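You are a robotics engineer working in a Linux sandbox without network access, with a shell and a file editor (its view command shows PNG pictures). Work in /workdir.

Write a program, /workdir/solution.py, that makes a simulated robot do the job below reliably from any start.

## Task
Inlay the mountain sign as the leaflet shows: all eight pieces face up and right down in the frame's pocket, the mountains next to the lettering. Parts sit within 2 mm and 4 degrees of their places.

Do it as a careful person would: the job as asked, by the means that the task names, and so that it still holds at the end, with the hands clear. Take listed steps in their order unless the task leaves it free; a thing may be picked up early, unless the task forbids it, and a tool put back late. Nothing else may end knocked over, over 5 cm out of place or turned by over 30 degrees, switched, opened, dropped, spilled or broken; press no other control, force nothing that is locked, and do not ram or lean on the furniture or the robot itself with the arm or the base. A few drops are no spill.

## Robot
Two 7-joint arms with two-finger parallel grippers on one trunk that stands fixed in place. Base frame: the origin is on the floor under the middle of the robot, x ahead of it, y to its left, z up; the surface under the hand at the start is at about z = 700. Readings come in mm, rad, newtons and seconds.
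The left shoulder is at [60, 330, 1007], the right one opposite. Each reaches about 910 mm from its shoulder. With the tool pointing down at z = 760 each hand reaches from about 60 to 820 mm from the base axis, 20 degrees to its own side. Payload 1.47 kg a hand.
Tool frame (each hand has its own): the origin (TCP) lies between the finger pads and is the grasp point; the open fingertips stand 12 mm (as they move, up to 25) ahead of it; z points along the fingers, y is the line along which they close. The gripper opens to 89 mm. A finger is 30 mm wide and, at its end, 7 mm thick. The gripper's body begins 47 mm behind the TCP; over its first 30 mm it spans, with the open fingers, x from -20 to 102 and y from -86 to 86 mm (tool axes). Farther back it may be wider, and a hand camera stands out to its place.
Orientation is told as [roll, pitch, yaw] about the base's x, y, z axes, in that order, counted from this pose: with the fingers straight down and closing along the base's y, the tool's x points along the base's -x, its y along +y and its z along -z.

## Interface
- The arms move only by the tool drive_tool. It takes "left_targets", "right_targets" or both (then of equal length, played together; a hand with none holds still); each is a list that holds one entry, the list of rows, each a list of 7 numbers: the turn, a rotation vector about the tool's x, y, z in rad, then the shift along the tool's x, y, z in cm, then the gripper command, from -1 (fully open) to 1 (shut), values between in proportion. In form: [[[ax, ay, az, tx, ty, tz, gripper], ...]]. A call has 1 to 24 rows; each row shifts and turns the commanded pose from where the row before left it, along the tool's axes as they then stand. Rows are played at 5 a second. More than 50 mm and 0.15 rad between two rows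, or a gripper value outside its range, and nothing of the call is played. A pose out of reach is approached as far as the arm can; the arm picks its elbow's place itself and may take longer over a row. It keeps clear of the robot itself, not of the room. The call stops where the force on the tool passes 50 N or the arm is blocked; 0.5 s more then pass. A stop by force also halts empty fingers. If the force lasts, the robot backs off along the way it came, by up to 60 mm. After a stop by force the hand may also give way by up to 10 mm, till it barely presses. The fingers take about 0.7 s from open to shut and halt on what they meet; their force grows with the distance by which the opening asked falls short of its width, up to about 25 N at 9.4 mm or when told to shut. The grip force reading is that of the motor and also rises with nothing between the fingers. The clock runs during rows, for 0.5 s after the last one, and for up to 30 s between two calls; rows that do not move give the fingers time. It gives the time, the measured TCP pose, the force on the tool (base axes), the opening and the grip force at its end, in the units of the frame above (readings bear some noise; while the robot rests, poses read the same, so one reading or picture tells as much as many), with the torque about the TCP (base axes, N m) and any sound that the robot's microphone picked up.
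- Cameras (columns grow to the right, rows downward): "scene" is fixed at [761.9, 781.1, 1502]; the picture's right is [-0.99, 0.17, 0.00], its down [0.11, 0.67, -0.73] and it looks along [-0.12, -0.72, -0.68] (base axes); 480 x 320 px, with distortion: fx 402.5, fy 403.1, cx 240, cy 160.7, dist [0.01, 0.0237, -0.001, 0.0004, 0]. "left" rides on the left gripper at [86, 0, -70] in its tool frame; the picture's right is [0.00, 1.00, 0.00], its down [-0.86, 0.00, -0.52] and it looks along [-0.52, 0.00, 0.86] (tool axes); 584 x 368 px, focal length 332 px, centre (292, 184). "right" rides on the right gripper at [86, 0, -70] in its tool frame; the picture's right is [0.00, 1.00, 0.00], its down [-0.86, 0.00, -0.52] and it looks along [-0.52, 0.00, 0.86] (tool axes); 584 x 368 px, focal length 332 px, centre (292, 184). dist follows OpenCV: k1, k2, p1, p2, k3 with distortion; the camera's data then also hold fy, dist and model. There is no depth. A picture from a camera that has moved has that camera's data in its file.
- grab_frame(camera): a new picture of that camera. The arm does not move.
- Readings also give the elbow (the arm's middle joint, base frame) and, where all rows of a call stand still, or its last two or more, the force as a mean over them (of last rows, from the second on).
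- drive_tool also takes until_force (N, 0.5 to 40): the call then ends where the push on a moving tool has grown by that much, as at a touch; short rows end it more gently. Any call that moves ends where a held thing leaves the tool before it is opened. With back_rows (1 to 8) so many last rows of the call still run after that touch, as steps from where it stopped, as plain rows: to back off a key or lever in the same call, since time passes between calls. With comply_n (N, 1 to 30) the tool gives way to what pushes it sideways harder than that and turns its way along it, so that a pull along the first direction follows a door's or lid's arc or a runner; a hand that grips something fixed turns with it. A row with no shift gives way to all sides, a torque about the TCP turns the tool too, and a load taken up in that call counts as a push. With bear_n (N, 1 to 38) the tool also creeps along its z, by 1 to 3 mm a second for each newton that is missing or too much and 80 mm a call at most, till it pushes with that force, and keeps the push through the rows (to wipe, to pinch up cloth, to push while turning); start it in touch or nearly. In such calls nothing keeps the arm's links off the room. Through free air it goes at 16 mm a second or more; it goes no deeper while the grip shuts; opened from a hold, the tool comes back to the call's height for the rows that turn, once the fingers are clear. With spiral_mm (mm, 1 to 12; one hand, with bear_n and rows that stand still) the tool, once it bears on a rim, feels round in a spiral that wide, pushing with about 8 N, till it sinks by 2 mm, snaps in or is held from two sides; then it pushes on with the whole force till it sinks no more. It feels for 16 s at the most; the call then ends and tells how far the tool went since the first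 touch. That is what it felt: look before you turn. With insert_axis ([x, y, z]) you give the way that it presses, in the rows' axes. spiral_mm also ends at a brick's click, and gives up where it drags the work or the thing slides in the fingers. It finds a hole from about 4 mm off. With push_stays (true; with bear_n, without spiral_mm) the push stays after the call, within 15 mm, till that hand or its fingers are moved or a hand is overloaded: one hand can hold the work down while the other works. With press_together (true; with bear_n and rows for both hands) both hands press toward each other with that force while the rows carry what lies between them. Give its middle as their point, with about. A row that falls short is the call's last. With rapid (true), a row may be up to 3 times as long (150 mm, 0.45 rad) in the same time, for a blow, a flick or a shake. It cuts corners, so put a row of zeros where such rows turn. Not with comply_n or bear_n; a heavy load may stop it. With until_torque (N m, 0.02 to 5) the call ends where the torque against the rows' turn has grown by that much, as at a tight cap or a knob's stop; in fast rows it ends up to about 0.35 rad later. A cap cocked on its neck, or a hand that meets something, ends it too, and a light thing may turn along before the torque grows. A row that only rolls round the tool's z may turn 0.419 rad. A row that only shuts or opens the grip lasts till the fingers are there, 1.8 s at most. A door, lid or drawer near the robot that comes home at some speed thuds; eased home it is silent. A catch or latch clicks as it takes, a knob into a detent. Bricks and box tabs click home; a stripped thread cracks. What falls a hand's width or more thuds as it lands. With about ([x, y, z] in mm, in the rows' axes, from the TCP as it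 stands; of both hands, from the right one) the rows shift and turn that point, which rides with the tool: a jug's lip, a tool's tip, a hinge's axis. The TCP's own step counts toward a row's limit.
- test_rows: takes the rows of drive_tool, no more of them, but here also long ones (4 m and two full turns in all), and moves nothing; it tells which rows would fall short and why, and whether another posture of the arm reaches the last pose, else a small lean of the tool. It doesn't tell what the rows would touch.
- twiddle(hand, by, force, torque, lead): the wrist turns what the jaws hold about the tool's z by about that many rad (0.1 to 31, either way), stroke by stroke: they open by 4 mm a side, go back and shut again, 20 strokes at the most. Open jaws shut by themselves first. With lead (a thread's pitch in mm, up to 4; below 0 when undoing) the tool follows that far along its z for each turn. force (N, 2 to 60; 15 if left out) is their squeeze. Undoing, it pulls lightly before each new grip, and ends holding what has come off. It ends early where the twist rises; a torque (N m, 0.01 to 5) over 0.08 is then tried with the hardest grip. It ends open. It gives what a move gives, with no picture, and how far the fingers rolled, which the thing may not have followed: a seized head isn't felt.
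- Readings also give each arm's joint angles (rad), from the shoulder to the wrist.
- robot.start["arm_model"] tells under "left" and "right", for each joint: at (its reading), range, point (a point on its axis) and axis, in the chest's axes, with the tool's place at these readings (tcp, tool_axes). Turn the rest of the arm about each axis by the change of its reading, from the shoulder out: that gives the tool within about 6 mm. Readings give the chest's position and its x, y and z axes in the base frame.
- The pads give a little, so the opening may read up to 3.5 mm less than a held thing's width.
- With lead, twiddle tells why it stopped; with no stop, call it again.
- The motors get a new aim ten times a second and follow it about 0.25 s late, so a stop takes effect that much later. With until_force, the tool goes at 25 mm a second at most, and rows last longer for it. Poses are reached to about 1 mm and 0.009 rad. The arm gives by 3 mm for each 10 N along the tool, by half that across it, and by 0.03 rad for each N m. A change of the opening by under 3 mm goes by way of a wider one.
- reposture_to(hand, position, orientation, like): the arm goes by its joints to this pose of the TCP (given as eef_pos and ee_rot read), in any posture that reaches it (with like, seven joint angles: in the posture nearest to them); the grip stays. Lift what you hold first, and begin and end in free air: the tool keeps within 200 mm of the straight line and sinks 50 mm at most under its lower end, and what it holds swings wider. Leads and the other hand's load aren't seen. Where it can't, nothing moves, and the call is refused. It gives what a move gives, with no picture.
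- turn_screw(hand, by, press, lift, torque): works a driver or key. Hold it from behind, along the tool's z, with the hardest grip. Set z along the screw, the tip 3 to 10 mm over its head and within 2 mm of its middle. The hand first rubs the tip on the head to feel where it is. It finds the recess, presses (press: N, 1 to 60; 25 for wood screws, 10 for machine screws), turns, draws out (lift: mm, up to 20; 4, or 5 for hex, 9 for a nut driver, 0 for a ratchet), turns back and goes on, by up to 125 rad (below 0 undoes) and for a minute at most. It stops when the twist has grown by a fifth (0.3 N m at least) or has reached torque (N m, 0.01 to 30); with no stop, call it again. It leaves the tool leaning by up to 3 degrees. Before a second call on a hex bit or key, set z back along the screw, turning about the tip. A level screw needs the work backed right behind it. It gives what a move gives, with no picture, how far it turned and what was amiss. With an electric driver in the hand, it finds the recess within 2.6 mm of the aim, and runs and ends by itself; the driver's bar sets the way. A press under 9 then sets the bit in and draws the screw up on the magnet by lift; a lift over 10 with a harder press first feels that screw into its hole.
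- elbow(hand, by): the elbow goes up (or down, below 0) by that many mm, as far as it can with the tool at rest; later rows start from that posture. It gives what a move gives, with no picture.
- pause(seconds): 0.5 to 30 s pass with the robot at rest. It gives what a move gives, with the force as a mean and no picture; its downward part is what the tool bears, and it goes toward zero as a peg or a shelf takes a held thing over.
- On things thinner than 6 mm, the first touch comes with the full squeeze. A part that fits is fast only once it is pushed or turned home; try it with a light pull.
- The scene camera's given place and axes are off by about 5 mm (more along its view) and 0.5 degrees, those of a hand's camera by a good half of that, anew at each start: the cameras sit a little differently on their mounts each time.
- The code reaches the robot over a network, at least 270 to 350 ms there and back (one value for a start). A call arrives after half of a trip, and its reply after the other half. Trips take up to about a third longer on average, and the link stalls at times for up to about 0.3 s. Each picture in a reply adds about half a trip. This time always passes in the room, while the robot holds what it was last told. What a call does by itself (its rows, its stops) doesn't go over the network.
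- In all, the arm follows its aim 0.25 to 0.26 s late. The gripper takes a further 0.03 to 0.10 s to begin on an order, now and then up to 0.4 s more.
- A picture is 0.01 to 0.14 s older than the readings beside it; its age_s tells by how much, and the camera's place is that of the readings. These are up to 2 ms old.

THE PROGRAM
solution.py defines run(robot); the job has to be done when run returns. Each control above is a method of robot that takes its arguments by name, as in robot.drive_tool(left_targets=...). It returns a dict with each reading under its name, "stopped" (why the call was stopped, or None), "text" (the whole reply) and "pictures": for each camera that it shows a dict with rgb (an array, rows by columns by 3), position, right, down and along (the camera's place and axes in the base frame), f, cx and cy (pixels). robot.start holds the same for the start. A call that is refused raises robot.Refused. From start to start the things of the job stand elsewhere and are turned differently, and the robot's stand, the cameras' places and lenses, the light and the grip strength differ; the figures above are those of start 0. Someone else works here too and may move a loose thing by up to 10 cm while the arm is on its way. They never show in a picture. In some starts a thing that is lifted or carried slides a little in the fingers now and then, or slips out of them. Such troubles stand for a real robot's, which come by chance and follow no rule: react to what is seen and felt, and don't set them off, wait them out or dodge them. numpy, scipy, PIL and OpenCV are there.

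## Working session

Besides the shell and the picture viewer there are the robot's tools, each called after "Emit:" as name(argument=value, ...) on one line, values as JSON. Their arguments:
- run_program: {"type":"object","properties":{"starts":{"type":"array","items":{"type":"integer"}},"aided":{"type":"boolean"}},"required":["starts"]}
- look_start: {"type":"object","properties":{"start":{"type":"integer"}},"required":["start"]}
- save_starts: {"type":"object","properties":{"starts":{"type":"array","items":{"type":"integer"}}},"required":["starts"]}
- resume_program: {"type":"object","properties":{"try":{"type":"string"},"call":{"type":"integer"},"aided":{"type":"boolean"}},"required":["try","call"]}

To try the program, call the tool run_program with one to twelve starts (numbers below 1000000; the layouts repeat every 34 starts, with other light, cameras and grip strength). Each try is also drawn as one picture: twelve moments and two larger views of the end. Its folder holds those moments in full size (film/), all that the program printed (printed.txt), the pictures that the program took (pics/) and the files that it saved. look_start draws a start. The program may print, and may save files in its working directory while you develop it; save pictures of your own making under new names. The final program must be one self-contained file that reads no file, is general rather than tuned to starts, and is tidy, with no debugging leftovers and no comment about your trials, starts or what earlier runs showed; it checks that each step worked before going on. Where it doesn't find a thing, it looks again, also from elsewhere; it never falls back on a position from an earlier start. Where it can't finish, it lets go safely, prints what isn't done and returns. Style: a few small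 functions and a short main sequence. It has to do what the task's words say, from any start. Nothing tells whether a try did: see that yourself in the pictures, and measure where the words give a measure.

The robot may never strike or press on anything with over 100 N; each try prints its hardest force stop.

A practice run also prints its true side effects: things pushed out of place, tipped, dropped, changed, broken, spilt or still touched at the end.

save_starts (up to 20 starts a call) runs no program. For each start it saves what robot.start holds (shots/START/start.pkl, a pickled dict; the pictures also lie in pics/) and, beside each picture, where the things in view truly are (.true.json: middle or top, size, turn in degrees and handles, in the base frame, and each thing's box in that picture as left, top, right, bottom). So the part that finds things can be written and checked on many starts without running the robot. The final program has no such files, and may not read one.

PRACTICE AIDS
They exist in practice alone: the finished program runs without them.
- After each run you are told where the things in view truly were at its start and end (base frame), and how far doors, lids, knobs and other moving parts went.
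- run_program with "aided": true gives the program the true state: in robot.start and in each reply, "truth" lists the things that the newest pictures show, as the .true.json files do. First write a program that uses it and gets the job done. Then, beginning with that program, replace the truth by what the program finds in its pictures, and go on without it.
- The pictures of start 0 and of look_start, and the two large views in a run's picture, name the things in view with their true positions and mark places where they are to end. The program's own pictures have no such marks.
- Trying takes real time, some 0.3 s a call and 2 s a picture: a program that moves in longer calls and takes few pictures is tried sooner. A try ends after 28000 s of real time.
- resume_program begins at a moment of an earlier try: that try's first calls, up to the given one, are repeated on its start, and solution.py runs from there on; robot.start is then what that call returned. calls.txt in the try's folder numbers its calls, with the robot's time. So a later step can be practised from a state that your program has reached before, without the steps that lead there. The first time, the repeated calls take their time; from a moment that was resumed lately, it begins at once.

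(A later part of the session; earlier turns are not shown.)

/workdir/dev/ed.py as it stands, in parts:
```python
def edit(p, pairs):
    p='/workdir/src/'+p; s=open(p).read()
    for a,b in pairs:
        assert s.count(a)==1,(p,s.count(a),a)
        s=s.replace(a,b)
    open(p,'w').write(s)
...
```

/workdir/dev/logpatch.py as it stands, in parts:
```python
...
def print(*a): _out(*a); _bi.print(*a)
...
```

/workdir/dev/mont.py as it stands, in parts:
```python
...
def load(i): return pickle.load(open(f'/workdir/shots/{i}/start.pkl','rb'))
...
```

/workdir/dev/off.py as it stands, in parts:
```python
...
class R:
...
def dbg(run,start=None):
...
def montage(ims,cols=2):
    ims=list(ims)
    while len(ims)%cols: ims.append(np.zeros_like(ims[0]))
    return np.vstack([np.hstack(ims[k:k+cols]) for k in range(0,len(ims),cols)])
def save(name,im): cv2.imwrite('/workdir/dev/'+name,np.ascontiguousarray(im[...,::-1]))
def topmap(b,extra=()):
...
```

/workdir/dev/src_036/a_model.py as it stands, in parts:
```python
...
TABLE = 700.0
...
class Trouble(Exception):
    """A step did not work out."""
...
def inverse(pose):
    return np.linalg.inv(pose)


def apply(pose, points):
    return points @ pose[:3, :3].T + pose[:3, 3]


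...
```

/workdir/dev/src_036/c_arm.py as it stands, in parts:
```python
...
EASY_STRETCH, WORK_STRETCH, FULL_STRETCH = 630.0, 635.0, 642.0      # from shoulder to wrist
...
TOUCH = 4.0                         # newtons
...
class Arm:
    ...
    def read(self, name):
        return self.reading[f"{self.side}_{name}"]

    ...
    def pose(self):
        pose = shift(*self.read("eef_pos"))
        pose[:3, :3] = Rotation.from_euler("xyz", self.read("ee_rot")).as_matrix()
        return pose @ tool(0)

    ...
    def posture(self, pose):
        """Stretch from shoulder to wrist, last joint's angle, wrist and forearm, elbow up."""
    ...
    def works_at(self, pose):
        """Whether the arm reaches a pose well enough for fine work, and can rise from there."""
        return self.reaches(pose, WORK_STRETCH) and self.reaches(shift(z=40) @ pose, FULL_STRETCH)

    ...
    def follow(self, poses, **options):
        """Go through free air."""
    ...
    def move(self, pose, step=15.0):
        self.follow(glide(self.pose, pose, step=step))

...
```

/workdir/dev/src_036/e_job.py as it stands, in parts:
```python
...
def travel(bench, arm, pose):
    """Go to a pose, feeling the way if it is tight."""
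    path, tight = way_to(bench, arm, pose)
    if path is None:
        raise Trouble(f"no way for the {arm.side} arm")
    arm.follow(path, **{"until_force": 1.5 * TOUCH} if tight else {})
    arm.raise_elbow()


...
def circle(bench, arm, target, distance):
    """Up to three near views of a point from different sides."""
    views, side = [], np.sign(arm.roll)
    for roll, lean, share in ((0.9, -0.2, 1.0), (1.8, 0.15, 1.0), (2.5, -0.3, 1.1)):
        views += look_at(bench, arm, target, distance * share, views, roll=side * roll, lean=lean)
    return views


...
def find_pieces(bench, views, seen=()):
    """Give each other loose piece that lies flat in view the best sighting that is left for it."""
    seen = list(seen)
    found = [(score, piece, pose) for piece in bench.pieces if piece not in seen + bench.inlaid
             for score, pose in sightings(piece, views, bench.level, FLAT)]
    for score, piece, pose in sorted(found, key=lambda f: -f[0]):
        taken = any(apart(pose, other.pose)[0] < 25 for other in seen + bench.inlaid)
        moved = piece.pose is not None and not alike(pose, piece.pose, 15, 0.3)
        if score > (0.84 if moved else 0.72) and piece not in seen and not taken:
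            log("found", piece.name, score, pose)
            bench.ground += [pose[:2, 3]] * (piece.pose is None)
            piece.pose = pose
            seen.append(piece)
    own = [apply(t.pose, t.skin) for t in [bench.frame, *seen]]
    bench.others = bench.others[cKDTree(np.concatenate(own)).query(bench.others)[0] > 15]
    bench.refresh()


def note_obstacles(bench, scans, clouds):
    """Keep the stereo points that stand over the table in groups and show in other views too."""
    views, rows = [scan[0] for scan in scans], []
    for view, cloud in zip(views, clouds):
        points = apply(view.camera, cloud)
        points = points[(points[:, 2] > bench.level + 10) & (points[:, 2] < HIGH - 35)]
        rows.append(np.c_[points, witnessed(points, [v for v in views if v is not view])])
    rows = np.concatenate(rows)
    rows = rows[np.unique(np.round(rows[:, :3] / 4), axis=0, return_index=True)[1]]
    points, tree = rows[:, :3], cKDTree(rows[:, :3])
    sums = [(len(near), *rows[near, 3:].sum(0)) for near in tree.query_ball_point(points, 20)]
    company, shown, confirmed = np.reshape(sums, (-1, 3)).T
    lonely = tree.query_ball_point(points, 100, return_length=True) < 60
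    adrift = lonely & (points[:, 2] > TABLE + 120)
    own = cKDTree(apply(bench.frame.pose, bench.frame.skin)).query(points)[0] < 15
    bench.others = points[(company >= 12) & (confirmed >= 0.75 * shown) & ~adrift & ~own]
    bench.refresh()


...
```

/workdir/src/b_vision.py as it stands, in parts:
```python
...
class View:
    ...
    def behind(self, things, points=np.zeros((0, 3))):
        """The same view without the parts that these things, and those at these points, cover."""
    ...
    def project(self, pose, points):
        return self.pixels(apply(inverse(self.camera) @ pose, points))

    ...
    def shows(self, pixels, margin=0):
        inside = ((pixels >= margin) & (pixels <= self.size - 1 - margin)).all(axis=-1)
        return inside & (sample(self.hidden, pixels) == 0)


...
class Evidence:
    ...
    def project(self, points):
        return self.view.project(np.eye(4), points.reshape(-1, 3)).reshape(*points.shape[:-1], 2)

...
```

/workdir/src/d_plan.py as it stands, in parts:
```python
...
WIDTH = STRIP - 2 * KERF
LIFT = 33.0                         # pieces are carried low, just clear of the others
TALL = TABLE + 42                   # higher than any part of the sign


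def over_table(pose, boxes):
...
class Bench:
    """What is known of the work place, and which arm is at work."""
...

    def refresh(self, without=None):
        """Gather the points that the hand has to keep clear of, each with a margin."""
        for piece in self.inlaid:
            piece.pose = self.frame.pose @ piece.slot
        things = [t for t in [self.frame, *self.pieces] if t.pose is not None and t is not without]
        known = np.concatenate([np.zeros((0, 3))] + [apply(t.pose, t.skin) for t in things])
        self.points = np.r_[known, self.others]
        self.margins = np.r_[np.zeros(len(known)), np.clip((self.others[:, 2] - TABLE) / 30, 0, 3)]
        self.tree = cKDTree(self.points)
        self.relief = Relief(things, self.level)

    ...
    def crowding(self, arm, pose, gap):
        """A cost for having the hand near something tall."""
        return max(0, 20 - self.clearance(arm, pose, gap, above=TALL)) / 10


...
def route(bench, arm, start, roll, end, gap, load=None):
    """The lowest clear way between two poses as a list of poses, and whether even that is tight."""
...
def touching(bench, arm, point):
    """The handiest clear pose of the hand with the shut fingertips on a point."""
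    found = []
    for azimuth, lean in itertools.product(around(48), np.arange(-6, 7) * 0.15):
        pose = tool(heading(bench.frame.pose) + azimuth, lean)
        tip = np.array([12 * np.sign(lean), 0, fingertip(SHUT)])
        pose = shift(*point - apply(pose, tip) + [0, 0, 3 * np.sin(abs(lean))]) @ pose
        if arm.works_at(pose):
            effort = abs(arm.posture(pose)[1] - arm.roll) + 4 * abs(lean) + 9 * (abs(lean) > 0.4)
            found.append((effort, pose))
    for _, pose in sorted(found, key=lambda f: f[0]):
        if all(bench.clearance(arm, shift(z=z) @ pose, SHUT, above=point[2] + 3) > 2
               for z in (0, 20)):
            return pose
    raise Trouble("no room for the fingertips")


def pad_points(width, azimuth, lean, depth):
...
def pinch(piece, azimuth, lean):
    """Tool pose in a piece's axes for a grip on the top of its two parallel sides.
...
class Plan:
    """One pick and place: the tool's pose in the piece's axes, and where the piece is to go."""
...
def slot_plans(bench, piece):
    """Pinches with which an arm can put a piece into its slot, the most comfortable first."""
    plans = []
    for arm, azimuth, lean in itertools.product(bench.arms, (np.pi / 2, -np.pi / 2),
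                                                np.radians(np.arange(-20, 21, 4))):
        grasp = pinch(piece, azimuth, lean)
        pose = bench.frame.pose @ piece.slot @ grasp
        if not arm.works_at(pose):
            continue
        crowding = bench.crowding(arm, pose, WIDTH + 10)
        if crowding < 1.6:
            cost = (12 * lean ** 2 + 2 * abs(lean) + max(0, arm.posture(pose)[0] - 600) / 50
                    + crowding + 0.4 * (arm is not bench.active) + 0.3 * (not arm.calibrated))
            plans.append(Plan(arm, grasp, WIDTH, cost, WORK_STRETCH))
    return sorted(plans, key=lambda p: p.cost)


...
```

```bash
cd /workdir; cat > dev/t40.py <<'E'
exec(open('/workdir/dev/off.py').read())
b,V,d=dbg('038_start91')
for p in b.pieces[:4]: p.inlaid=True
b.active=b.arms[0]
for a in b.arms: a.calibrated=True
S=b.pieces[4]; b.refresh(without=S)
print(b.frame.pose, S.pose)
for p in b.pieces[4:]:
  b.refresh(without=p)
  print(p.name)
  for arm, azimuth, lean in itertools.product(b.arms, (np.pi / 2, -np.pi / 2), np.radians(np.arange(-20, 21, 4))):
    grasp=pinch(p,azimuth,lean); pose=b.frame.pose@p.slot@grasp
    w=arm.works_at(pose)
    if w: print(' ',arm.side,round(azimuth,1),round(np.degrees(lean)),w,np.round(arm.posture(pose)[:2],1), round(b.crowding(arm,pose,WIDTH+10),2))
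b.refresh()
save('x.png',topmap(b))
E
python3 dev/t40.py; sed -n 1,140p src/c_arm.py
```

```text
[[ -0.65   0.76  -0.   574.64]
 [ -0.76  -0.65  -0.   -88.27]
 [ -0.    -0.     1.   699.51]
 [  0.     0.     0.     1.  ]] [[  -0.65    0.76    0.    359.71]
 [  -0.76   -0.65    0.   -106.88]
 [   0.      0.      1.    699.51]
 [   0.      0.      0.      1.  ]]
blue sky piece 1
  left -1.6 -20 True [559.4   0.2] 1.9
  left -1.6 -16 True [574.1   0.2] 1.94
  left -1.6 -12 True [589.9   0.1] 1.99
  left -1.6 -8 True [606.6   0.1] 2.05
  left -1.6 -4 True [623.8   0.1] 2.12
  right 1.6 -20 True [615.6  -2.3] 1.67
  right 1.6 -16 True [605.5  -2.2] 1.67
  right 1.6 -12 True [595.6  -2.2] 1.74
  right 1.6 -8 True [586.   -2.1] 1.89
  right 1.6 -4 True [576.9  -2.1] 2.04
  right 1.6 0 True [568.3  -2. ] 2.18
  right 1.6 4 True [560.8  -1.9] 2.12
  right 1.6 8 True [554.   -1.9] 2.05
  right 1.6 12 True [548.1  -1.8] 1.99
  right 1.6 16 True [543.2  -1.7] 1.94
  right 1.6 20 True [539.4  -1.6] 1.9
  right -1.6 -20 True [539.4   1.6] 1.9
  right -1.6 -16 True [543.2   1.5] 1.94
  right -1.6 -12 True [548.1   1.4] 1.99
  right -1.6 -8 True [554.    1.3] 2.05
  right -1.6 -4 True [560.8   1.2] 2.12
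  right -1.6 0 True [568.3   1.1] 2.18
  right -1.6 4 True [576.9   1.1] 2.04
  right -1.6 8 True [586.   1.] 1.89
  right -1.6 12 True [595.6   0.9] 1.74
  right -1.6 16 True [605.5   0.9] 1.67
  right -1.6 20 True [615.6   0.9] 1.67
blue sky piece 2
  left -1.6 -20 True [555.6   0.1] 0.0
  left -1.6 -16 True [570.5   0.1] 0.0
  left -1.6 -12 True [586.4   0.1] 0.0
  left -1.6 -8 True [603.1   0.1] 0.0
  left -1.6 -4 True [620.4   0.1] 0.0
  right 1.6 -20 True [582.9  -2.3] 0.0
  right 1.6 -16 True [572.1  -2.3] 0.0
  right 1.6 -12 True [561.6  -2.2] 0.0
  right 1.6 -8 True [551.4  -2.2] 0.0
  right 1.6 -4 True [541.7  -2.1] 0.0
  right 1.6 0 True [532.7  -2.1] 0.0
  right 1.6 4 True [524.7  -2. ] 0.0
  right 1.6 8 True [517.6  -1.9] 0.0
  right 1.6 12 True [511.7  -1.8] 0.0
  right 1.6 16 True [506.8  -1.7] 0.0
  right 1.6 20 True [503.1  -1.5] 0.0
  right -1.6 -20 True [503.1   1.6] 0.0
  right -1.6 -16 True [506.8   1.5] 0.0
  right -1.6 -12 True [511.7   1.4] 0.0
  right -1.6 -8 True [517.6   1.3] 0.0
  right -1.6 -4 True [524.7   1.2] 0.0
  right -1.6 0 True [532.7   1.1] 0.0
  right -1.6 4 True [541.7   1. ] 0.0
  right -1.6 8 True [551.4   0.9] 0.0
  right -1.6 12 True [561.6   0.9] 0.0
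  right -1.6 16 True [572.1   0.9] 0.74
  right -1.6 20 True [582.9   0.8] 1.49
blue sky piece 3
  left -1.6 -20 True [546.4  -0. ] 0.0
  left -1.6 -16 True [561.3  -0. ] 0.0
  left -1.6 -12 True [577.3  -0. ] 0.0
  left -1.6 -8 True [594.  -0.] 0.0
  left -1.6 -4 True [611.4  -0. ] 0.0
  left -1.6 0 True [629.2  -0. ] 0.0
  right 1.6 -20 True [546.2  -2.4] 0.4
  right 1.6 -16 True [534.9  -2.3] 0.15
  right 1.6 -12 True [523.9  -2.3] 0.0
  right 1.6 -8 True [513.2  -2.2] 0.0
  right 1.6 -4 True [503.1  -2.2] 0.0
  right 1.6 0 True [493.6  -2.1] 0.0
  right 1.6 4 True [485.4  -2. ] 0.0
  right 1.6 8 True [478.3  -1.9] 0.0
  right 1.6 12 True [472.5  -1.7] 0.0
  right 1.6 16 True [468.   -1.6] 0.0
  right 1.6 20 True [464.8  -1.5] 0.0
  right -1.6 -20 True [464.8   1.7] 0.0
  right -1.6 -16 True [468.    1.5] 0.0
  right -1.6 -12 True [472.5   1.4] 0.0
  right -1.6 -8 True [478.3   1.3] 0.0
  right -1.6 -4 True [485.4   1.2] 0.0
  right -1.6 0 True [493.6   1.1] 0.0
  right -1.6 4 True [503.1   1. ] 0.0
  right -1.6 8 True [513.2   0.9] 0.0
  right -1.6 12 True [523.9   0.9] 0.0
  right -1.6 16 True [534.9   0.8] 0.46
  right -1.6 20 True [546.2   0.8] 1.02
blue sky piece 4
  left -1.6 -20 True [547.8  -0.1] 0.0
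  left -1.6 -16 True [562.6  -0.1] 0.0
  left -1.6 -12 True [578.5  -0.1] 0.0
  left -1.6 -8 True [595.2  -0.1] 0.0
  left -1.6 -4 True [612.5  -0.1] 0.1
  left -1.6 0 True [630.3  -0.1] 0.35
  right 1.6 -20 True [514.9  -2.4] 1.95
  right 1.6 -16 True [502.9  -2.4] 1.67
  right 1.6 -12 True [491.2  -2.3] 1.35
  right 1.6 -8 True [479.8  -2.3] 1.02
  right 1.6 -4 True [469.   -2.2] 0.68
  right 1.6 0 True [458.9  -2.1] 0.35
  right 1.6 4 True [450.2  -2. ] 0.1
  right 1.6 8 True [442.8  -1.9] 0.0
  right 1.6 12 True [436.9  -1.7] 0.0
  right 1.6 16 True [432.6  -1.6] 0.0
  right 1.6 20 True [429.6  -1.5] 0.0
  right -1.6 -20 True [429.6   1.7] 0.0
  right -1.6 -16 True [432.6   1.5] 0.0
  right -1.6 -12 True [436.9   1.4] 0.0
  right -1.6 -8 True [442.8   1.3] 0.0
  right -1.6 -4 True [450.2   1.1] 0.1
  right -1.6 0 True [458.9   1. ] 0.35
  right -1.6 4 True [469.    0.9] 0.68
  right -1.6 8 True [479.8   0.9] 1.02
  right -1.6 12 True [491.2   0.8] 1.35
  right -1.6 16 True [502.9   0.8] 1.67
  right -1.6 20 True [514.9   0.7] 1.95
# ---------------------------------------------------------------- the arms

UPPER_ARM, FOREARM, FOREARM_KINK, WRIST_OFFSET, TOOL_LENGTH = 297.7, 351.2, 0.222, 76.0, 246.6
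EASY_STRETCH, WORK_STRETCH, FULL_STRETCH = 630.0, 635.0, 642.0      # from shoulder to wrist
ROLL_LIMIT = 2.75
OPEN, SHUT = 89.0, 0.0
YAW_STEP = np.radians(0.5)          # the arm takes its aim in such steps, and in whole mm
TOUCH = 4.0                         # newtons
HIGH = 1030.0                       # the hands pass over everything at this height


def tool(azimuth, lean=0.0):
    """Fingers down, the camera looking along the azimuth, the tips swung that way by lean."""
    return turn(z=azimuth) @ turn(y=-lean) @ np.diag([-1.0, 1, -1, 1])


def fingertip(gap):
    """How far the fingertips stand ahead of the TCP: they move on arcs."""
    return np.sqrt(55 ** 2 - (gap / 2 - 9) ** 2) - 29.3


def hand_boxes(gap):
    """Boxes round the hand and its finger at y > 0, as lower and upper corners in tool axes."""
    tip, inner = fingertip(gap), gap / 2
    return np.array([[(-15, inner, tip - 17), (15, inner + 7.5, tip)],
                     [(-16, inner, tip - 45), (16, inner + 14, tip - 17)],
                     [(-20, 0, tip - 110), (20, inner + 38, tip - 45)],
                     [(20, -20, -115), (103, 20, -47)],
                     [(-42, -55, -150), (42, 55, -77)],
                     [(-48, -48, -290), (48, 48, -150)]])


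def box_distance(boxes, points):
    """Distances to the nearest box. The last two, the gripper's body and the wrist, are round."""
    radii = np.r_[np.zeros(len(boxes) - 2), 25, 48][:, None]
    beyond = np.maximum(boxes[:, None, 0] - points, points - boxes[:, None, 1])
    flat = beyond[..., :2] + radii[..., None]
    across = np.linalg.norm(np.maximum(flat, 0), axis=2) + np.minimum(flat.max(2), 0) - radii
    outside = np.hypot(np.maximum(across, 0), np.maximum(beyond[..., 2], 0))
    return (outside + np.minimum(np.maximum(across, beyond[..., 2]), 0)).min(0)


def glide(start, end, laps=0, step=40.0):
    """Poses on a straight line, eased in and out, with so many extra turns about the tool."""
    axis = np.cross(start[:3, 2], end[:3, 2])
    swing = unit(axis) * np.arctan2(np.linalg.norm(axis), start[:3, 2] @ end[:3, 2])
    spin = heading(inverse(turn(*swing) @ start) @ end) + 2 * np.pi * laps
    way = end[:3, 3] - start[:3, 3]
    rows = max(np.linalg.norm(way) / step, np.hypot(spin, np.linalg.norm(swing)) / 0.14)
    shares = np.ones(max(1, int(np.ceil(rows))))
    shares = np.r_[0.5, shares, 0.5] if rows > 1 else shares
    poses = []
    for share in np.cumsum(shares) / shares.sum():
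        pose = turn(*swing * share) @ start @ turn(z=spin * share)
        pose[:3, 3] = start[:3, 3] + way * share
        poses.append(pose)
    return poses


class Arm:
    def __init__(self, robot, side):
        self.robot, self.side = robot, side
        self.reading = robot.start
        self.gap = OPEN                     # the opening last asked for
        self.shoulder = (np.array(robot.start["chest position"])
                         + robot.start["arm_model"][side]["point"][0])
        picture = robot.start["pictures"][side]
        self.white = table_white(picture["rgb"])
        self.given_mount = inverse(self.pose) @ camera_pose(picture)
        self.mount = self.given_mount       # refined by calibrate()
        self.calibrated = False
        self.load = None                    # the piece in the fingers

    def read(self, name):
        return self.reading[f"{self.side}_{name}"]

    @property
    def pose(self):
        pose = shift(*self.read("eef_pos"))
        pose[:3, :3] = Rotation.from_euler("xyz", self.read("ee_rot")).as_matrix()
        return pose @ tool(0)

    @property
    def roll(self):
        """The last joint's angle about the tool's z."""
        return self.read("joint angles")[6] * (1 if self.side == "right" else -1)

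    @property
    def slump(self):
        """How far the arm's posture is from the planned one, told by the last joint."""
        return abs(self.roll - self.posture(self.pose)[1])

    @property
    def twisted(self):
        """Whether the shoulder or the wrist is turning over."""
        angles = self.read("joint angles")
        return abs(angles[2]) > 1.2 or angles[5] < 0.15 or self.slump > 0.6

    @property
    def holding(self):
        return self.gap == SHUT and self.read("finger_gap") > 10

    @property
    def lowest(self):
        """The height of the fingertips' lowest corner."""
        tip = fingertip(self.read("finger_gap"))
        return apply(self.pose, np.array([(-15, 0, tip), (15, 0, tip)]))[:, 2].min()

    def posture(self, pose):
        """Stretch from shoulder to wrist, last joint's angle, wrist and forearm, elbow up."""
        x, _, z, tcp = pose[:3].T
        flange = tcp - TOOL_LENGTH * z
        forearm = unit(flange - self.shoulder)
        for _ in range(3):
            outward = unit(forearm - (forearm @ z) * z)
            wrist = flange - WRIST_OFFSET * outward
            stretch = np.linalg.norm(wrist - self.shoulder)
            line = (wrist - self.shoulder) / stretch
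            cosine = (stretch ** 2 + FOREARM ** 2 - UPPER_ARM ** 2) / (2 * stretch * FOREARM)
            bend = np.arccos(min(cosine, 1)) + FOREARM_KINK
            forearm = line * np.cos(bend) - unit([0, 0, 1] - line * line[2]) * np.sin(bend)
        return stretch, np.arctan2(-outward @ pose[:3, 1], outward @ x), wrist, forearm

    def reaches(self, pose, limit=EASY_STRETCH):
        stretch, roll, _, forearm = self.posture(pose)
        parts = apply(pose, np.array([(0, 0, 0), (100, 0, -80), (0, 0, -TOOL_LENGTH)]))
        return (260 < stretch < limit and abs(roll) < ROLL_LIMIT and forearm @ pose[:3, 2] < 0.93
                and parts[:, 0].min() > self.shoulder[0] + 140)

    def works_at(self, pose):
        """Whether the arm reaches a pose well enough for fine work, and can rise from there."""
        return self.reaches(pose, WORK_STRETCH) and self.reaches(shift(z=40) @ pose, FULL_STRETCH)

    def line(self, start, roll, end, step=40.0):
        """A glide that turns the way the last joint allows, and that joint's angle at its end."""
        rolls = np.unwrap([roll] + [self.posture(p)[1] for p in [start] + glide(start, end)])
        final = self.posture(end)[1]
        return glide(start, end, round((final - rolls[-1]) / (2 * np.pi)), step), final

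    def rows(self, poses):
```

View /workdir/dev/x.png

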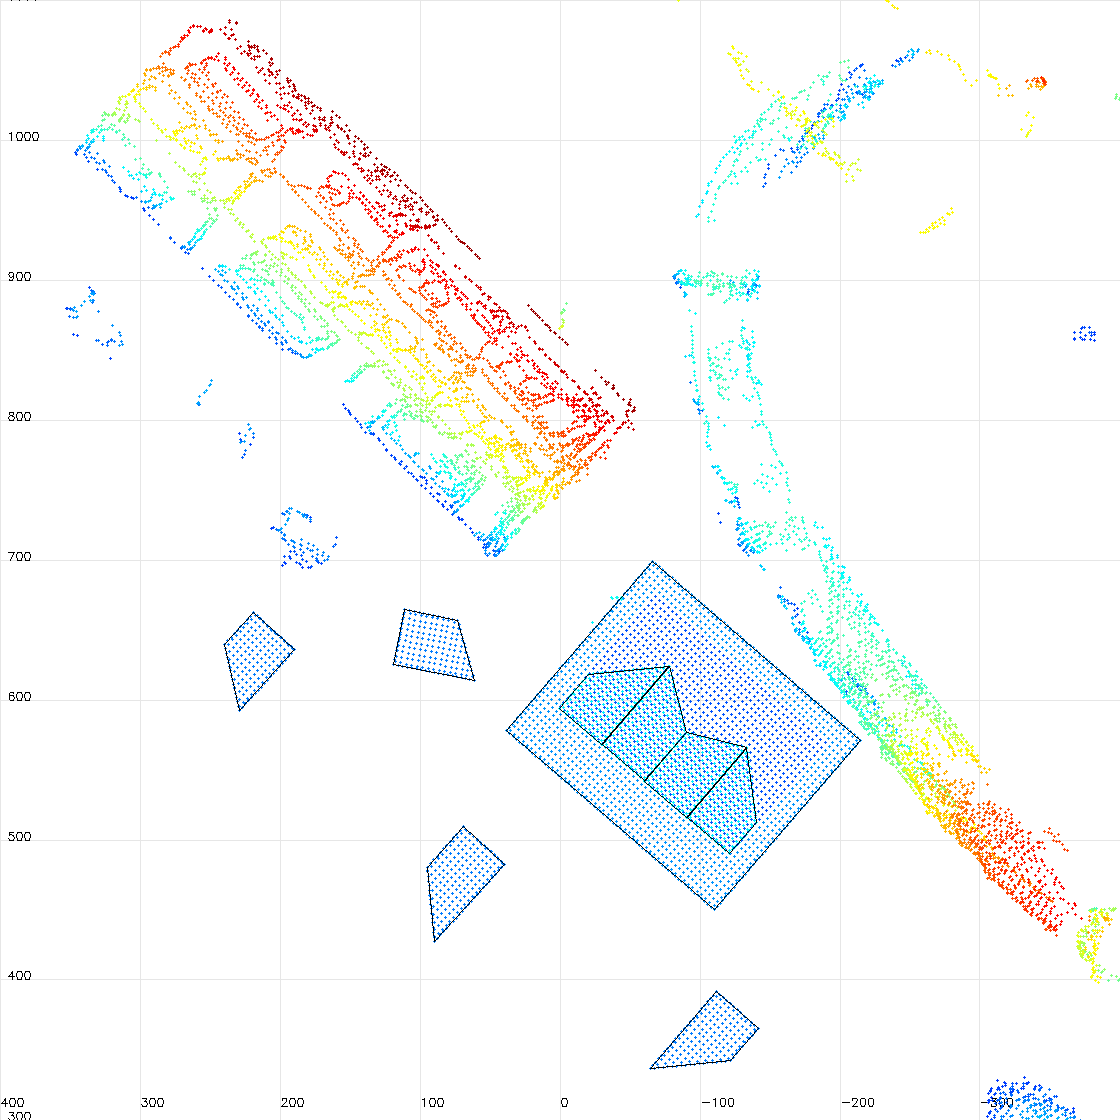

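View /workdir/runs/038_start91/film.png

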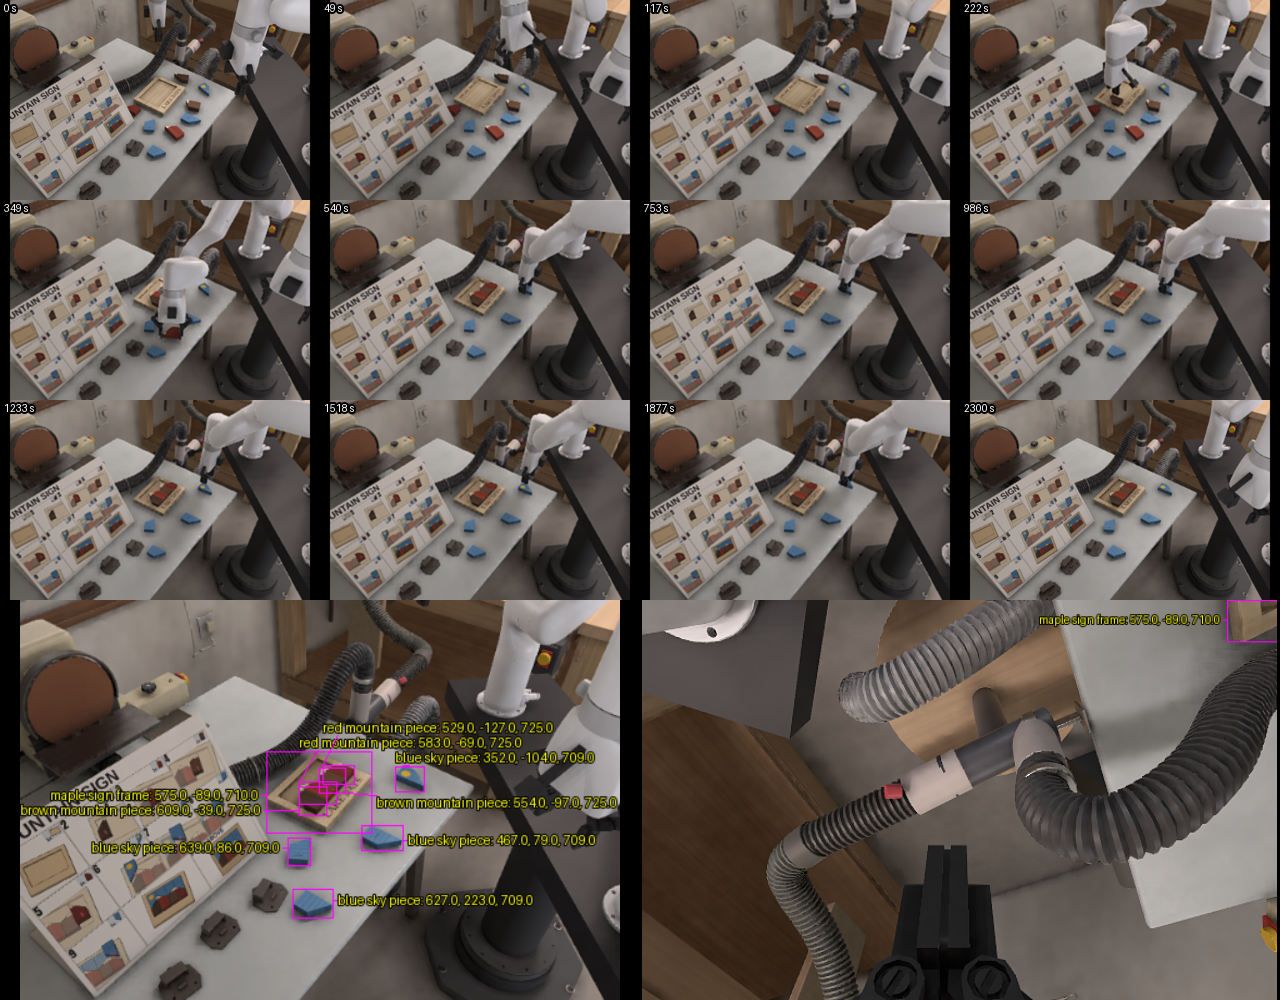

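```bash
cd /workdir; cat > dev/t41.py <<'E'
exec(open('/workdir/dev/off.py').read())
b,V,d=dbg('038_start91')
for p in b.pieces[:4]: p.inlaid=True
b.active=b.arms[0]
for a in b.arms: a.calibrated=True
S=b.pieces[4]; b.refresh(without=S)
o=b.others
m=np.hypot(o[:,0]-665,o[:,1]+35)<45
print(o[m])
b.others=o[~m]; b.refresh(without=S)
for p in slot_plans(b,S)[:5]: print(p.arm.side,p.cost)
# where are they seen
P=o[m]
ims=[]
for v in V[:26]:
    px=v.project(np.eye(4),P)
    if v.shows(px,5).all():
        im=v.rgb.copy()
        for q in px: cv2.circle(im,(int(q[0]),int(q[1])),1,(0,255,0),-1)
        cv2.putText(im,str(v.n),(5,20),0,.6,(255,255,0))
        ims.append(im)
print(len(ims))
save('x.png',montage(ims[::3][:6],2))
E
python3 dev/t41.py; grep -n "def stereo" -A75 src/b_vision.py
```

```text
[[655.33 -23.38 737.68]
 [672.92 -44.28 740.22]
 [671.99 -43.99 743.16]
 [673.16 -40.04 740.89]
 [673.33 -41.29 743.37]
 [672.94 -37.07 740.42]
 [672.44 -37.2  742.63]]
right 0.4
right 0.4
right 0.5981128847585944
right 0.5981128847585944
right 0.5981128847585944
16
455:def stereo(first, others):
456-    """Points on sharp edges, in the first camera's axes, from a sweep over depths."""
457-    def near_edges(image):
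458-        return cv2.blur(image, (7, 7))[rows, columns]
459-
460-    lens = np.c_[np.eye(3, 2) * first.focal, [*first.centre, 1]]
461-    own = detail(first, 3)
462-    sharp = edge_image(detail(first, 30)) & cv2.dilate(edge_image(own), np.ones((2, 2), np.uint8))
463-    rows, columns = np.nonzero(sharp * (1 - cv2.dilate(first.hidden, np.ones((15, 15), np.uint8))))
464-    nearness = np.linspace(1 / 900, 1 / 170, 240)
465-    scores = np.ones((len(others), len(nearness), len(rows)), np.float32)
466-    for view, score in zip(others, scores):
467-        between, image = inverse(view.camera) @ first.camera, detail(view, 3)
468-        for k, near in enumerate(nearness):
469-            warp = lens @ (between[:3, :3] + np.outer(between[:3, 3], [0, 0, near])) @ inverse(lens)
470-            seen = cv2.warpPerspective(image, warp, own.shape[::-1],
471-                                       flags=cv2.INTER_LINEAR | cv2.WARP_INVERSE_MAP)
472-            score[k] = 2 * near_edges(seen * own) / (near_edges(seen ** 2 + own ** 2) + 1)
473-    worst, scores = scores.min(0), scores.mean(0)
474-    best, index = scores.argmax(0).clip(1, len(nearness) - 2), np.arange(len(rows))
475-    low, peak, high = (scores[best + k, index] for k in (-1, 0, 1))
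476-    rival = np.where(np.abs(np.arange(len(nearness))[:, None] - best) > 4, worst, -1).max(0)
477-    fine = (0.5 * (low - high) / np.minimum(low - 2 * peak + high, -1e-6)).clip(-1, 1)
478-    depth = 1 / (nearness[best] + fine * (nearness[1] - nearness[0]))
479-    sure = worst[best, index] > np.maximum(0.72, rival + 0.1)
480-    points = (first.rays(np.c_[columns, rows]) * depth[:, None])[sure]
481-    return points[cKDTree(points).query_ball_point(points, 8, return_length=True) >= 5]
482-
483-
484-def witnessed(points, views):
485-    """For each point, how many of the views show its place, and how many show an edge there."""
486-    counts = np.zeros((len(points), 2))
487-    for view in views:
488-        pixels = view.project(np.eye(4), points)
489-        distance = cv2.distanceTransform(255 - edge_image(detail(view, 30), 10), cv2.DIST_L2, 3)
490-        shown = view.shows(pixels, 5)
491-        counts += np.c_[shown, shown & (sample(distance, pixels) < 3)]
492-    return counts
493-
494-[ WARN:0@4.160] global loadsave.cpp:1063 imwrite_ Unsupported depth image for selected encoder is fallbacked to CV_8U.
```

View /workdir/dev/x.png

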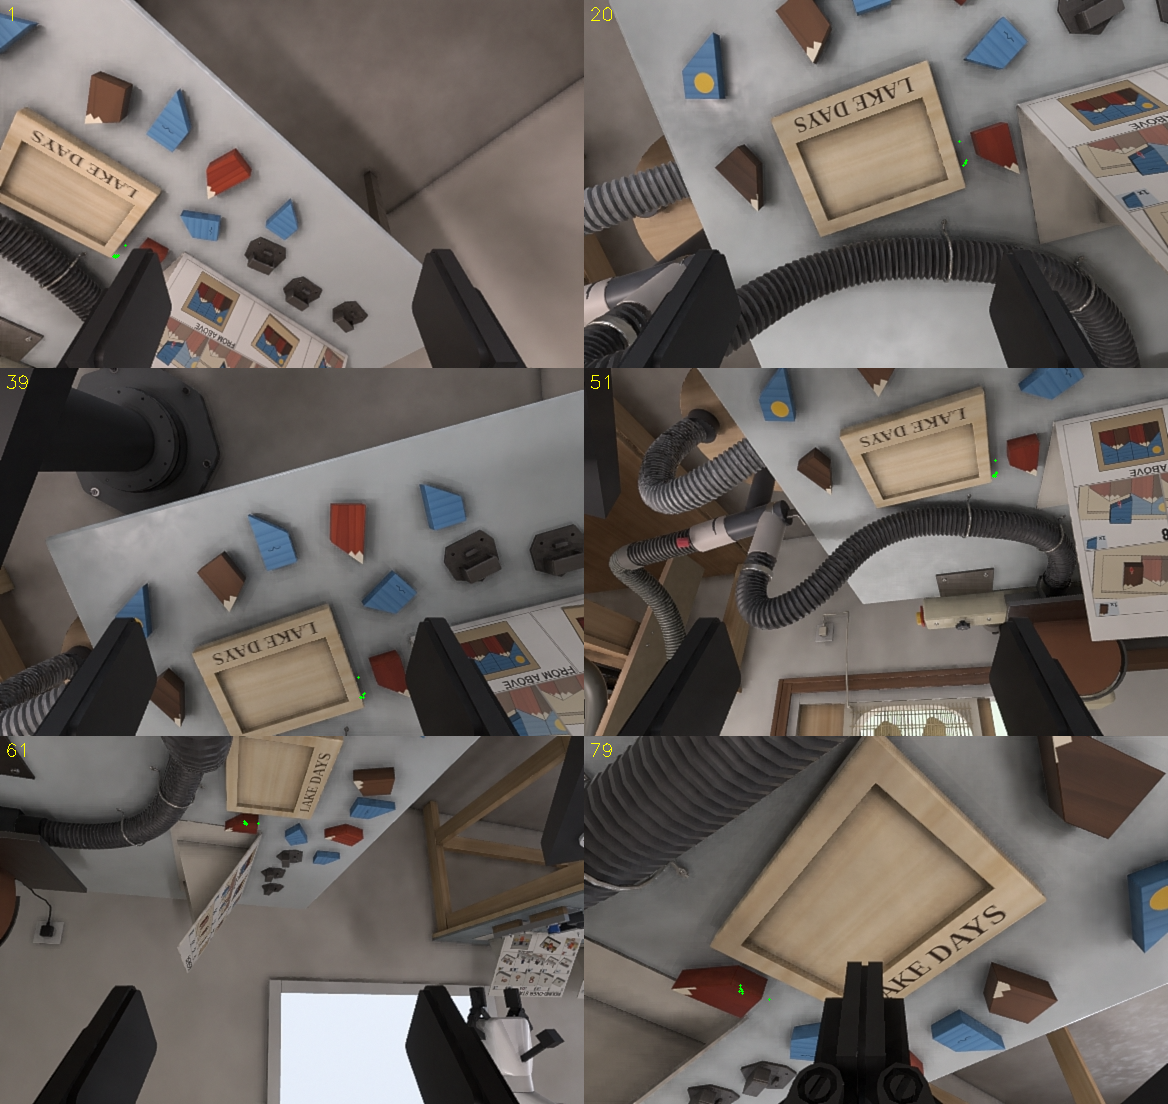

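```bash
cd /workdir; cp -r src dev/src_038; cat > dev/e50.py <<'E'
exec(open('/workdir/dev/ed.py').read())
edit('src/d_plan.py',[('''    plans = []
    for arm, azimuth, lean in itertools.product(bench.arms, (np.pi / 2, -np.pi / 2),
                                                np.radians(np.arange(-20, 21, 4))):
        grasp = pinch(piece, azimuth, lean)
        pose = bench.frame.pose @ piece.slot @ grasp
        if not arm.works_at(pose):
            continue
        crowding = bench.crowding(arm, pose, WIDTH + 10)
        if crowding < 1.6:
            cost = (12 * lean ** 2 + 2 * abs(lean) + max(0, arm.posture(pose)[0] - 600) / 50
                    + crowding + 0.4 * (arm is not bench.active) + 0.3 * (not arm.calibrated))
            plans.append(Plan(arm, grasp, WIDTH, cost, WORK_STRETCH))
    return sorted(plans, key=lambda p: p.cost)
''','''    found = []
    for arm, azimuth, lean in itertools.product(bench.arms, (np.pi / 2, -np.pi / 2),
                                                np.radians(np.arange(-20, 21, 4))):
        grasp = pinch(piece, azimuth, lean)
        pose = bench.frame.pose @ piece.slot @ grasp
        if arm.works_at(pose):
            crowding = bench.crowding(arm, pose, WIDTH + 10)
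            cost = (12 * lean ** 2 + 2 * abs(lean) + max(0, arm.posture(pose)[0] - 600) / 50
                    + crowding + 0.4 * (arm is not bench.active) + 0.3 * (not arm.calibrated))
            found.append((crowding, Plan(arm, grasp, WIDTH, cost, WORK_STRETCH)))
    if not found:
        raise Trouble(f"the slot of the {piece.name} is out of reach")
    bearable = max(CRAMPED, min(crowding for crowding, _ in found) + 0.25)
    return sorted((plan for crowding, plan in found if crowding < bearable), key=lambda p: p.cost)
'''),
('''TALL = TABLE + 42                   # higher than any part of the sign
''','''TALL = TABLE + 42                   # higher than any part of the sign
CRAMPED = 1.6                       # a crowding at which the hand has to feel its way
'''),
('''    def refresh(self, without=None):
''','''    def explain(self, things):
        """Drop the points that lie on these known things, and the strays that they leave behind."""
        own = cKDTree(np.concatenate([apply(thing.pose, thing.skin) for thing in things]))
        rest = self.others[own.query(self.others)[0] > 15]
        self.others = rest[cKDTree(rest).query_ball_point(rest, 40, return_length=True) >= 12]
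        self.refresh()

    def refresh(self, without=None):
''')])
edit('src/e_job.py',[('''    own = [apply(t.pose, t.skin) for t in [bench.frame, *seen]]
    bench.others = bench.others[cKDTree(np.concatenate(own)).query(bench.others)[0] > 15]
    bench.refresh()
''','''    bench.explain([bench.frame, *seen])
'''),
('''    own = cKDTree(apply(bench.frame.pose, bench.frame.skin)).query(points)[0] < 15
    bench.others = points[(company >= 12) & (confirmed >= 0.75 * shown) & ~adrift & ~own]
    bench.refresh()
''','''    bench.others = points[(company >= 12) & (confirmed >= 0.75 * shown) & ~adrift]
    bench.explain([bench.frame])
'''),
('''    arm.follow(path, **{"until_force": 1.5 * TOUCH} if tight else {})
''','''    tight = tight or bench.crowding(arm, pose, arm.read("finger_gap")) > CRAMPED
    arm.follow(path, **{"until_force": 1.5 * TOUCH} if tight else {})
''')])
E
python3 dev/e50.py; sed -n 140,229p src/c_arm.py; cat > dev/t42.py <<'E'
exec(open('/workdir/dev/off.py').read())
import os
for run in sorted(glob.glob('/workdir/runs/03[78]_*')):
    run=os.path.basename(run)
    d=pickle.load(open(f'/workdir/runs/{run}/dbg.pkl','rb'))
    o=d['others']; F=d['poses'][0]
    k=cKDTree(o).query_ball_point(o,40,return_length=True)>=12
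    near=np.hypot(*(o[:,:2]-F[:2,3]).T)<330
    drop=o[~k&near]
    cl=[]
    for p in drop:
        if all(np.linalg.norm(p-q)>40 for q in cl): cl.append(p)
    print(run,len(o),(~k).sum(),len(drop),[tuple(int(x) for x in p) for p in cl])
print([len(p.face[::5]) for p in Bench(R(0)).pieces])
E
python3 dev/t42.py
```

```text
    def rows(self, poses):
        grip = 1 - 2 * self.gap / OPEN
        steps = [inverse(a) @ b for a, b in zip([self.pose] + poses, poses)]
        return [[*map(float, rotvec(s)), *map(float, s[:3, 3] / 10), float(grip)] for s in steps]

    def can_follow(self, legs):
        """Ask the robot whether it gets through these paths, one after the other."""
        shares = np.linspace(0, 1, 24 // len(legs) + 1)[1:]
        poses = [leg[k] for leg in legs
                 for k in np.unique((shares * len(leg) - 1).clip(0).astype(int))]
        reply = self.robot.test_rows(**{f"{self.side}_targets": [self.rows(poses)]})
        return "short" not in reply["text"]

    def drive(self, poses, rest=0, **options):
        """Go through the poses. Returns why the robot stopped early, or None."""
        rows = self.rows(poses + poses[-1:] * rest)
        for first in range(0, len(rows), 24):
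            targets = {f"{self.side}_targets": [rows[first:first + 24]]}
            self.reading = self.robot.drive_tool(**targets, **options)
            lost = "left the tool" in (self.reading["stopped"] or "") or not self.holding
            if self.load and lost:
                self.load.pose = self.pose @ inverse(self.load.grasp)
                self.load.pose[2, 3] = TABLE
                name, self.load = self.load.name, None
                raise Trouble(f"the {name} slipped out of the fingers")
            if self.reading["stopped"]:
                break
        return self.reading["stopped"]

    def follow(self, poses, **options):
        """Go through free air."""
        start = self.pose
        stopped = self.drive(poses, rest=2, **options)
        if stopped and options:
            passed = np.argmin([np.dot(apart(self.pose, pose), (1, 200)) for pose in poses])
            self.drive(glide(self.pose, ([start, start] + poses)[passed]))
        if stopped or not alike(self.pose, poses[-1], 10, 0.08):
            raise Trouble(stopped or f"the {self.side} arm fell short")

    def raise_elbow(self):
        if self.slump > 0.2:
            self.reading = self.robot.elbow(hand=self.side, by=200)

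    def unwind(self, pose):
        """Go by the joints to a pose with the fingers down just ahead of the shoulder."""
        roll = self.posture(pose)[1] * (1 if self.side == "right" else -1)
        self.reading = self.robot.reposture_to(
            hand=self.side, position=pose[:3, 3].tolist(),
            orientation=[0, 0, float(heading(pose @ tool(0)))],
            like=[0, -0.8, 0, 2.5, 0, 1.5, float(roll)])

    def move(self, pose, step=15.0):
        self.follow(glide(self.pose, pose, step=step))

    def feel(self, pose, force, step=4.0):
        """Go slowly toward a pose and stop at a touch. Returns whether something stopped it."""
        return bool(self.drive(glide(self.pose, pose, step=step), until_force=force))

    def settle(self, pose):
        """Bring what is under the fingertips as near as the arm's whole steps allow."""
        below = np.array([0, 0, 35.0])
        for _ in range(3):
            now = self.pose
            yaw = YAW_STEP * np.round(0.85 * heading(pose @ inverse(now)) / YAW_STEP)
            now[:3, :3] = turn(z=yaw)[:3, :3] @ now[:3, :3]
            step = np.round((apply(pose, below) - apply(now, below)) * [0.85, 0.85, 0.75])
            if not (yaw or step.any()):
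                break
            self.drive([shift(*step) @ now])

    def grip(self, gap):
        self.gap, self.load = gap, None
        self.drive([self.pose], rest=1)

    def close_on(self, width):
        """Grip something so wide, hard only once it is felt. Returns whether it is held."""
        for gap in (width - 2, width - 6):
            self.grip(gap)
            log("  gentle", self.read("finger_gap") - gap, self.read("grip_force"))
            if self.read("wrist_force")[2] > 1.5 * TOUCH:
                break                       # a fingertip stands on something
            if self.read("finger_gap") > gap + 1:
                self.grip(SHUT)
                return -5 < self.read("finger_gap") - width < 3
        return False

    def look(self):
        return View(self, self.robot.grab_frame(camera=self.side)["pictures"][self.side])


037_start73 8946 12 3 [(578, 262, 711)]
037_start77 9692 14 1 [(788, 111, 721)]
037_start78 12341 19 3 [(650, 141, 713)]
037_start79 10305 36 14 [(619, -52, 712), (781, -78, 730), (956, -13, 844)]
037_start80 5997 24 1 [(693, -119, 732)]
037_start81 6425 38 0 []
037_start82 6283 49 0 []
037_start83 7301 32 1 [(434, 49, 712)]
037_start84 6288 19 0 []
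037_start85 6101 55 1 [(872, -16, 709)]
037_start86 10624 31 5 [(552, -132, 709), (568, -42, 710), (773, 12, 710)]
037_start87 8414 38 1 [(547, 155, 712)]
038_start102 9084 55 1 [(903, -25, 965)]
038_start103 6278 28 5 [(636, 55, 711)]
038_start104 8918 33 0 []
038_start105 5451 43 0 []
038_start106 6197 30 0 []
038_start110 6330 59 0 []
038_start112 10273 10 5 [(733, 341, 738)]
038_start78 12061 31 1 [(825, 210, 740)]
038_start88 8588 11 1 [(919, 7, 711)]
038_start89 7212 44 6 [(613, 65, 863), (621, 565, 762)]
038_start90 7336 14 6 [(458, 78, 720), (894, -113, 747)]
038_start91 9877 43 7 [(655, -23, 737)]
[27, 30, 28, 24, 25, 24, 25, 30]Traceback (most recent call last):
  File "/workdir/dev/e50.py", line 2, in <module>
    edit('src/d_plan.py',[('''    plans = []
    ~~~~^^^^^^^^^^^^^^^^^^^^^^^^^^^^^^^^^^^^
        for arm, azimuth, lean in itertools.product(bench.arms, (np.pi / 2, -np.pi / 2),
        ^^^^^^^^^^^^^^^^^^^^^^^^^^^^^^^^^^^^^^^^^^^^^^^^^^^^^^^^^^^^^^^^^^^^^^^^^^^^^^^^
    ...<38 lines>...
        def refresh(self, without=None):
        ^^^^^^^^^^^^^^^^^^^^^^^^^^^^^^^^
    ''')])
    ^^^^^^
  File "<string>", line 2, in edit
FileNotFoundError: [Errno 2] No such file or directory: '/workdir/src/src/d_plan.py'
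```

```bash
cd /workdir; cat dev/ed.py; sed -i "s#edit('src/#edit('#" dev/e50.py; python3 - <<'E'
s=open('/workdir/dev/e50.py').read()
s=s.replace('bench.crowding(arm, pose, arm.read("finger_gap")) > CRAMPED','bench.crowding(arm, pose, arm.span) > CRAMPED')
s+='''
edit('c_arm.py',[("""    @property
    def lowest(self):
""",\'\'\'    @property
    def span(self):
        """The opening that the fingers have on the next move."""
        return self.read("finger_gap") if self.load else self.gap

    @property
    def lowest(self):
\'\'\')])
edit('e_job.py',[("""    if arm.load is None:
        return route(bench, arm, arm.pose, arm.roll, pose, arm.gap)
    load = apply(inverse(arm.load.grasp), arm.load.shell)
    return route(bench, arm, arm.pose, arm.roll, pose, arm.read("finger_gap"), load)
""","""    load = apply(inverse(arm.load.grasp), arm.load.shell) if arm.load else None
    return route(bench, arm, arm.pose, arm.roll, pose, arm.span, load)
""")])
'''
open('/workdir/dev/e50.py','w').write(s)
E
python3 dev/e50.py; ./build.sh; diff -r dev/src_038 src; python3 dev/t41.py | head -20
```

```text
def edit(p, pairs):
    p='/workdir/src/'+p; s=open(p).read()
    for a,b in pairs:
        assert s.count(a)==1,(p,s.count(a),a)
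        s=s.replace(a,b)
    open(p,'w').write(s)
def between(p,a,b):
    s=open('/workdir/src/'+p).read(); i=s.index(a); return s[i:s.index(b,i)]
diff -r dev/src_038/c_arm.py src/c_arm.py
103a104,108
>     def span(self):
>         """The opening that the fingers have on the next move."""
>         return self.read("finger_gap") if self.load else self.gap
> 
>     @property
diff -r dev/src_038/d_plan.py src/d_plan.py
6a7
> CRAMPED = 1.6                       # a crowding at which the hand has to feel its way
48a50,56
>     def explain(self, things):
>         """Drop the points that lie on these known things, and the strays that they leave behind."""
>         own = cKDTree(np.concatenate([apply(thing.pose, thing.skin) for thing in things]))
>         rest = self.others[own.query(self.others)[0] > 15]
>         self.others = rest[cKDTree(rest).query_ball_point(rest, 40, return_length=True) >= 12]
>         self.refresh()
> 
313c321
<     plans = []
---
>     found = []
318,321c326,327
<         if not arm.works_at(pose):
<             continue
<         crowding = bench.crowding(arm, pose, WIDTH + 10)
<         if crowding < 1.6:
---
>         if arm.works_at(pose):
>             crowding = bench.crowding(arm, pose, WIDTH + 10)
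324,325c330,334
<             plans.append(Plan(arm, grasp, WIDTH, cost, WORK_STRETCH))
<     return sorted(plans, key=lambda p: p.cost)
---
>             found.append((crowding, Plan(arm, grasp, WIDTH, cost, WORK_STRETCH)))
>     if not found:
>         raise Trouble(f"the slot of the {piece.name} is out of reach")
>     bearable = max(CRAMPED, min(crowding for crowding, _ in found) + 0.25)
>     return sorted((plan for crowding, plan in found if crowding < bearable), key=lambda p: p.cost)
diff -r dev/src_038/e_job.py src/e_job.py
4,7c4,5
<     if arm.load is None:
<         return route(bench, arm, arm.pose, arm.roll, pose, arm.gap)
<     load = apply(inverse(arm.load.grasp), arm.load.shell)
<     return route(bench, arm, arm.pose, arm.roll, pose, arm.read("finger_gap"), load)
---
>     load = apply(inverse(arm.load.grasp), arm.load.shell) if arm.load else None
>     return route(bench, arm, arm.pose, arm.roll, pose, arm.span, load)
14a13
>     tight = tight or bench.crowding(arm, pose, arm.span) > CRAMPED
178,180c177
<     own = [apply(t.pose, t.skin) for t in [bench.frame, *seen]]
<     bench.others = bench.others[cKDTree(np.concatenate(own)).query(bench.others)[0] > 15]
<     bench.refresh()
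---
>     bench.explain([bench.frame, *seen])
197,199c194,195
<     own = cKDTree(apply(bench.frame.pose, bench.frame.skin)).query(points)[0] < 15
<     bench.others = points[(company >= 12) & (confirmed >= 0.75 * shown) & ~adrift & ~own]
<     bench.refresh()
---
>     bench.others = points[(company >= 12) & (confirmed >= 0.75 * shown) & ~adrift]
>     bench.explain([bench.frame])
[[655.33 -23.38 737.68]
 [672.92 -44.28 740.22]
 [671.99 -43.99 743.16]
 [673.16 -40.04 740.89]
 [673.33 -41.29 743.37]
 [672.94 -37.07 740.42]
 [672.44 -37.2  742.63]]
right 0.4
right 0.4
right 0.5981128847585944
right 0.5981128847585944
right 0.5981128847585944
16[ WARN:0@5.967] global loadsave.cpp:1063 imwrite_ Unsupported depth image for selected encoder is fallbacked to CV_8U.
```

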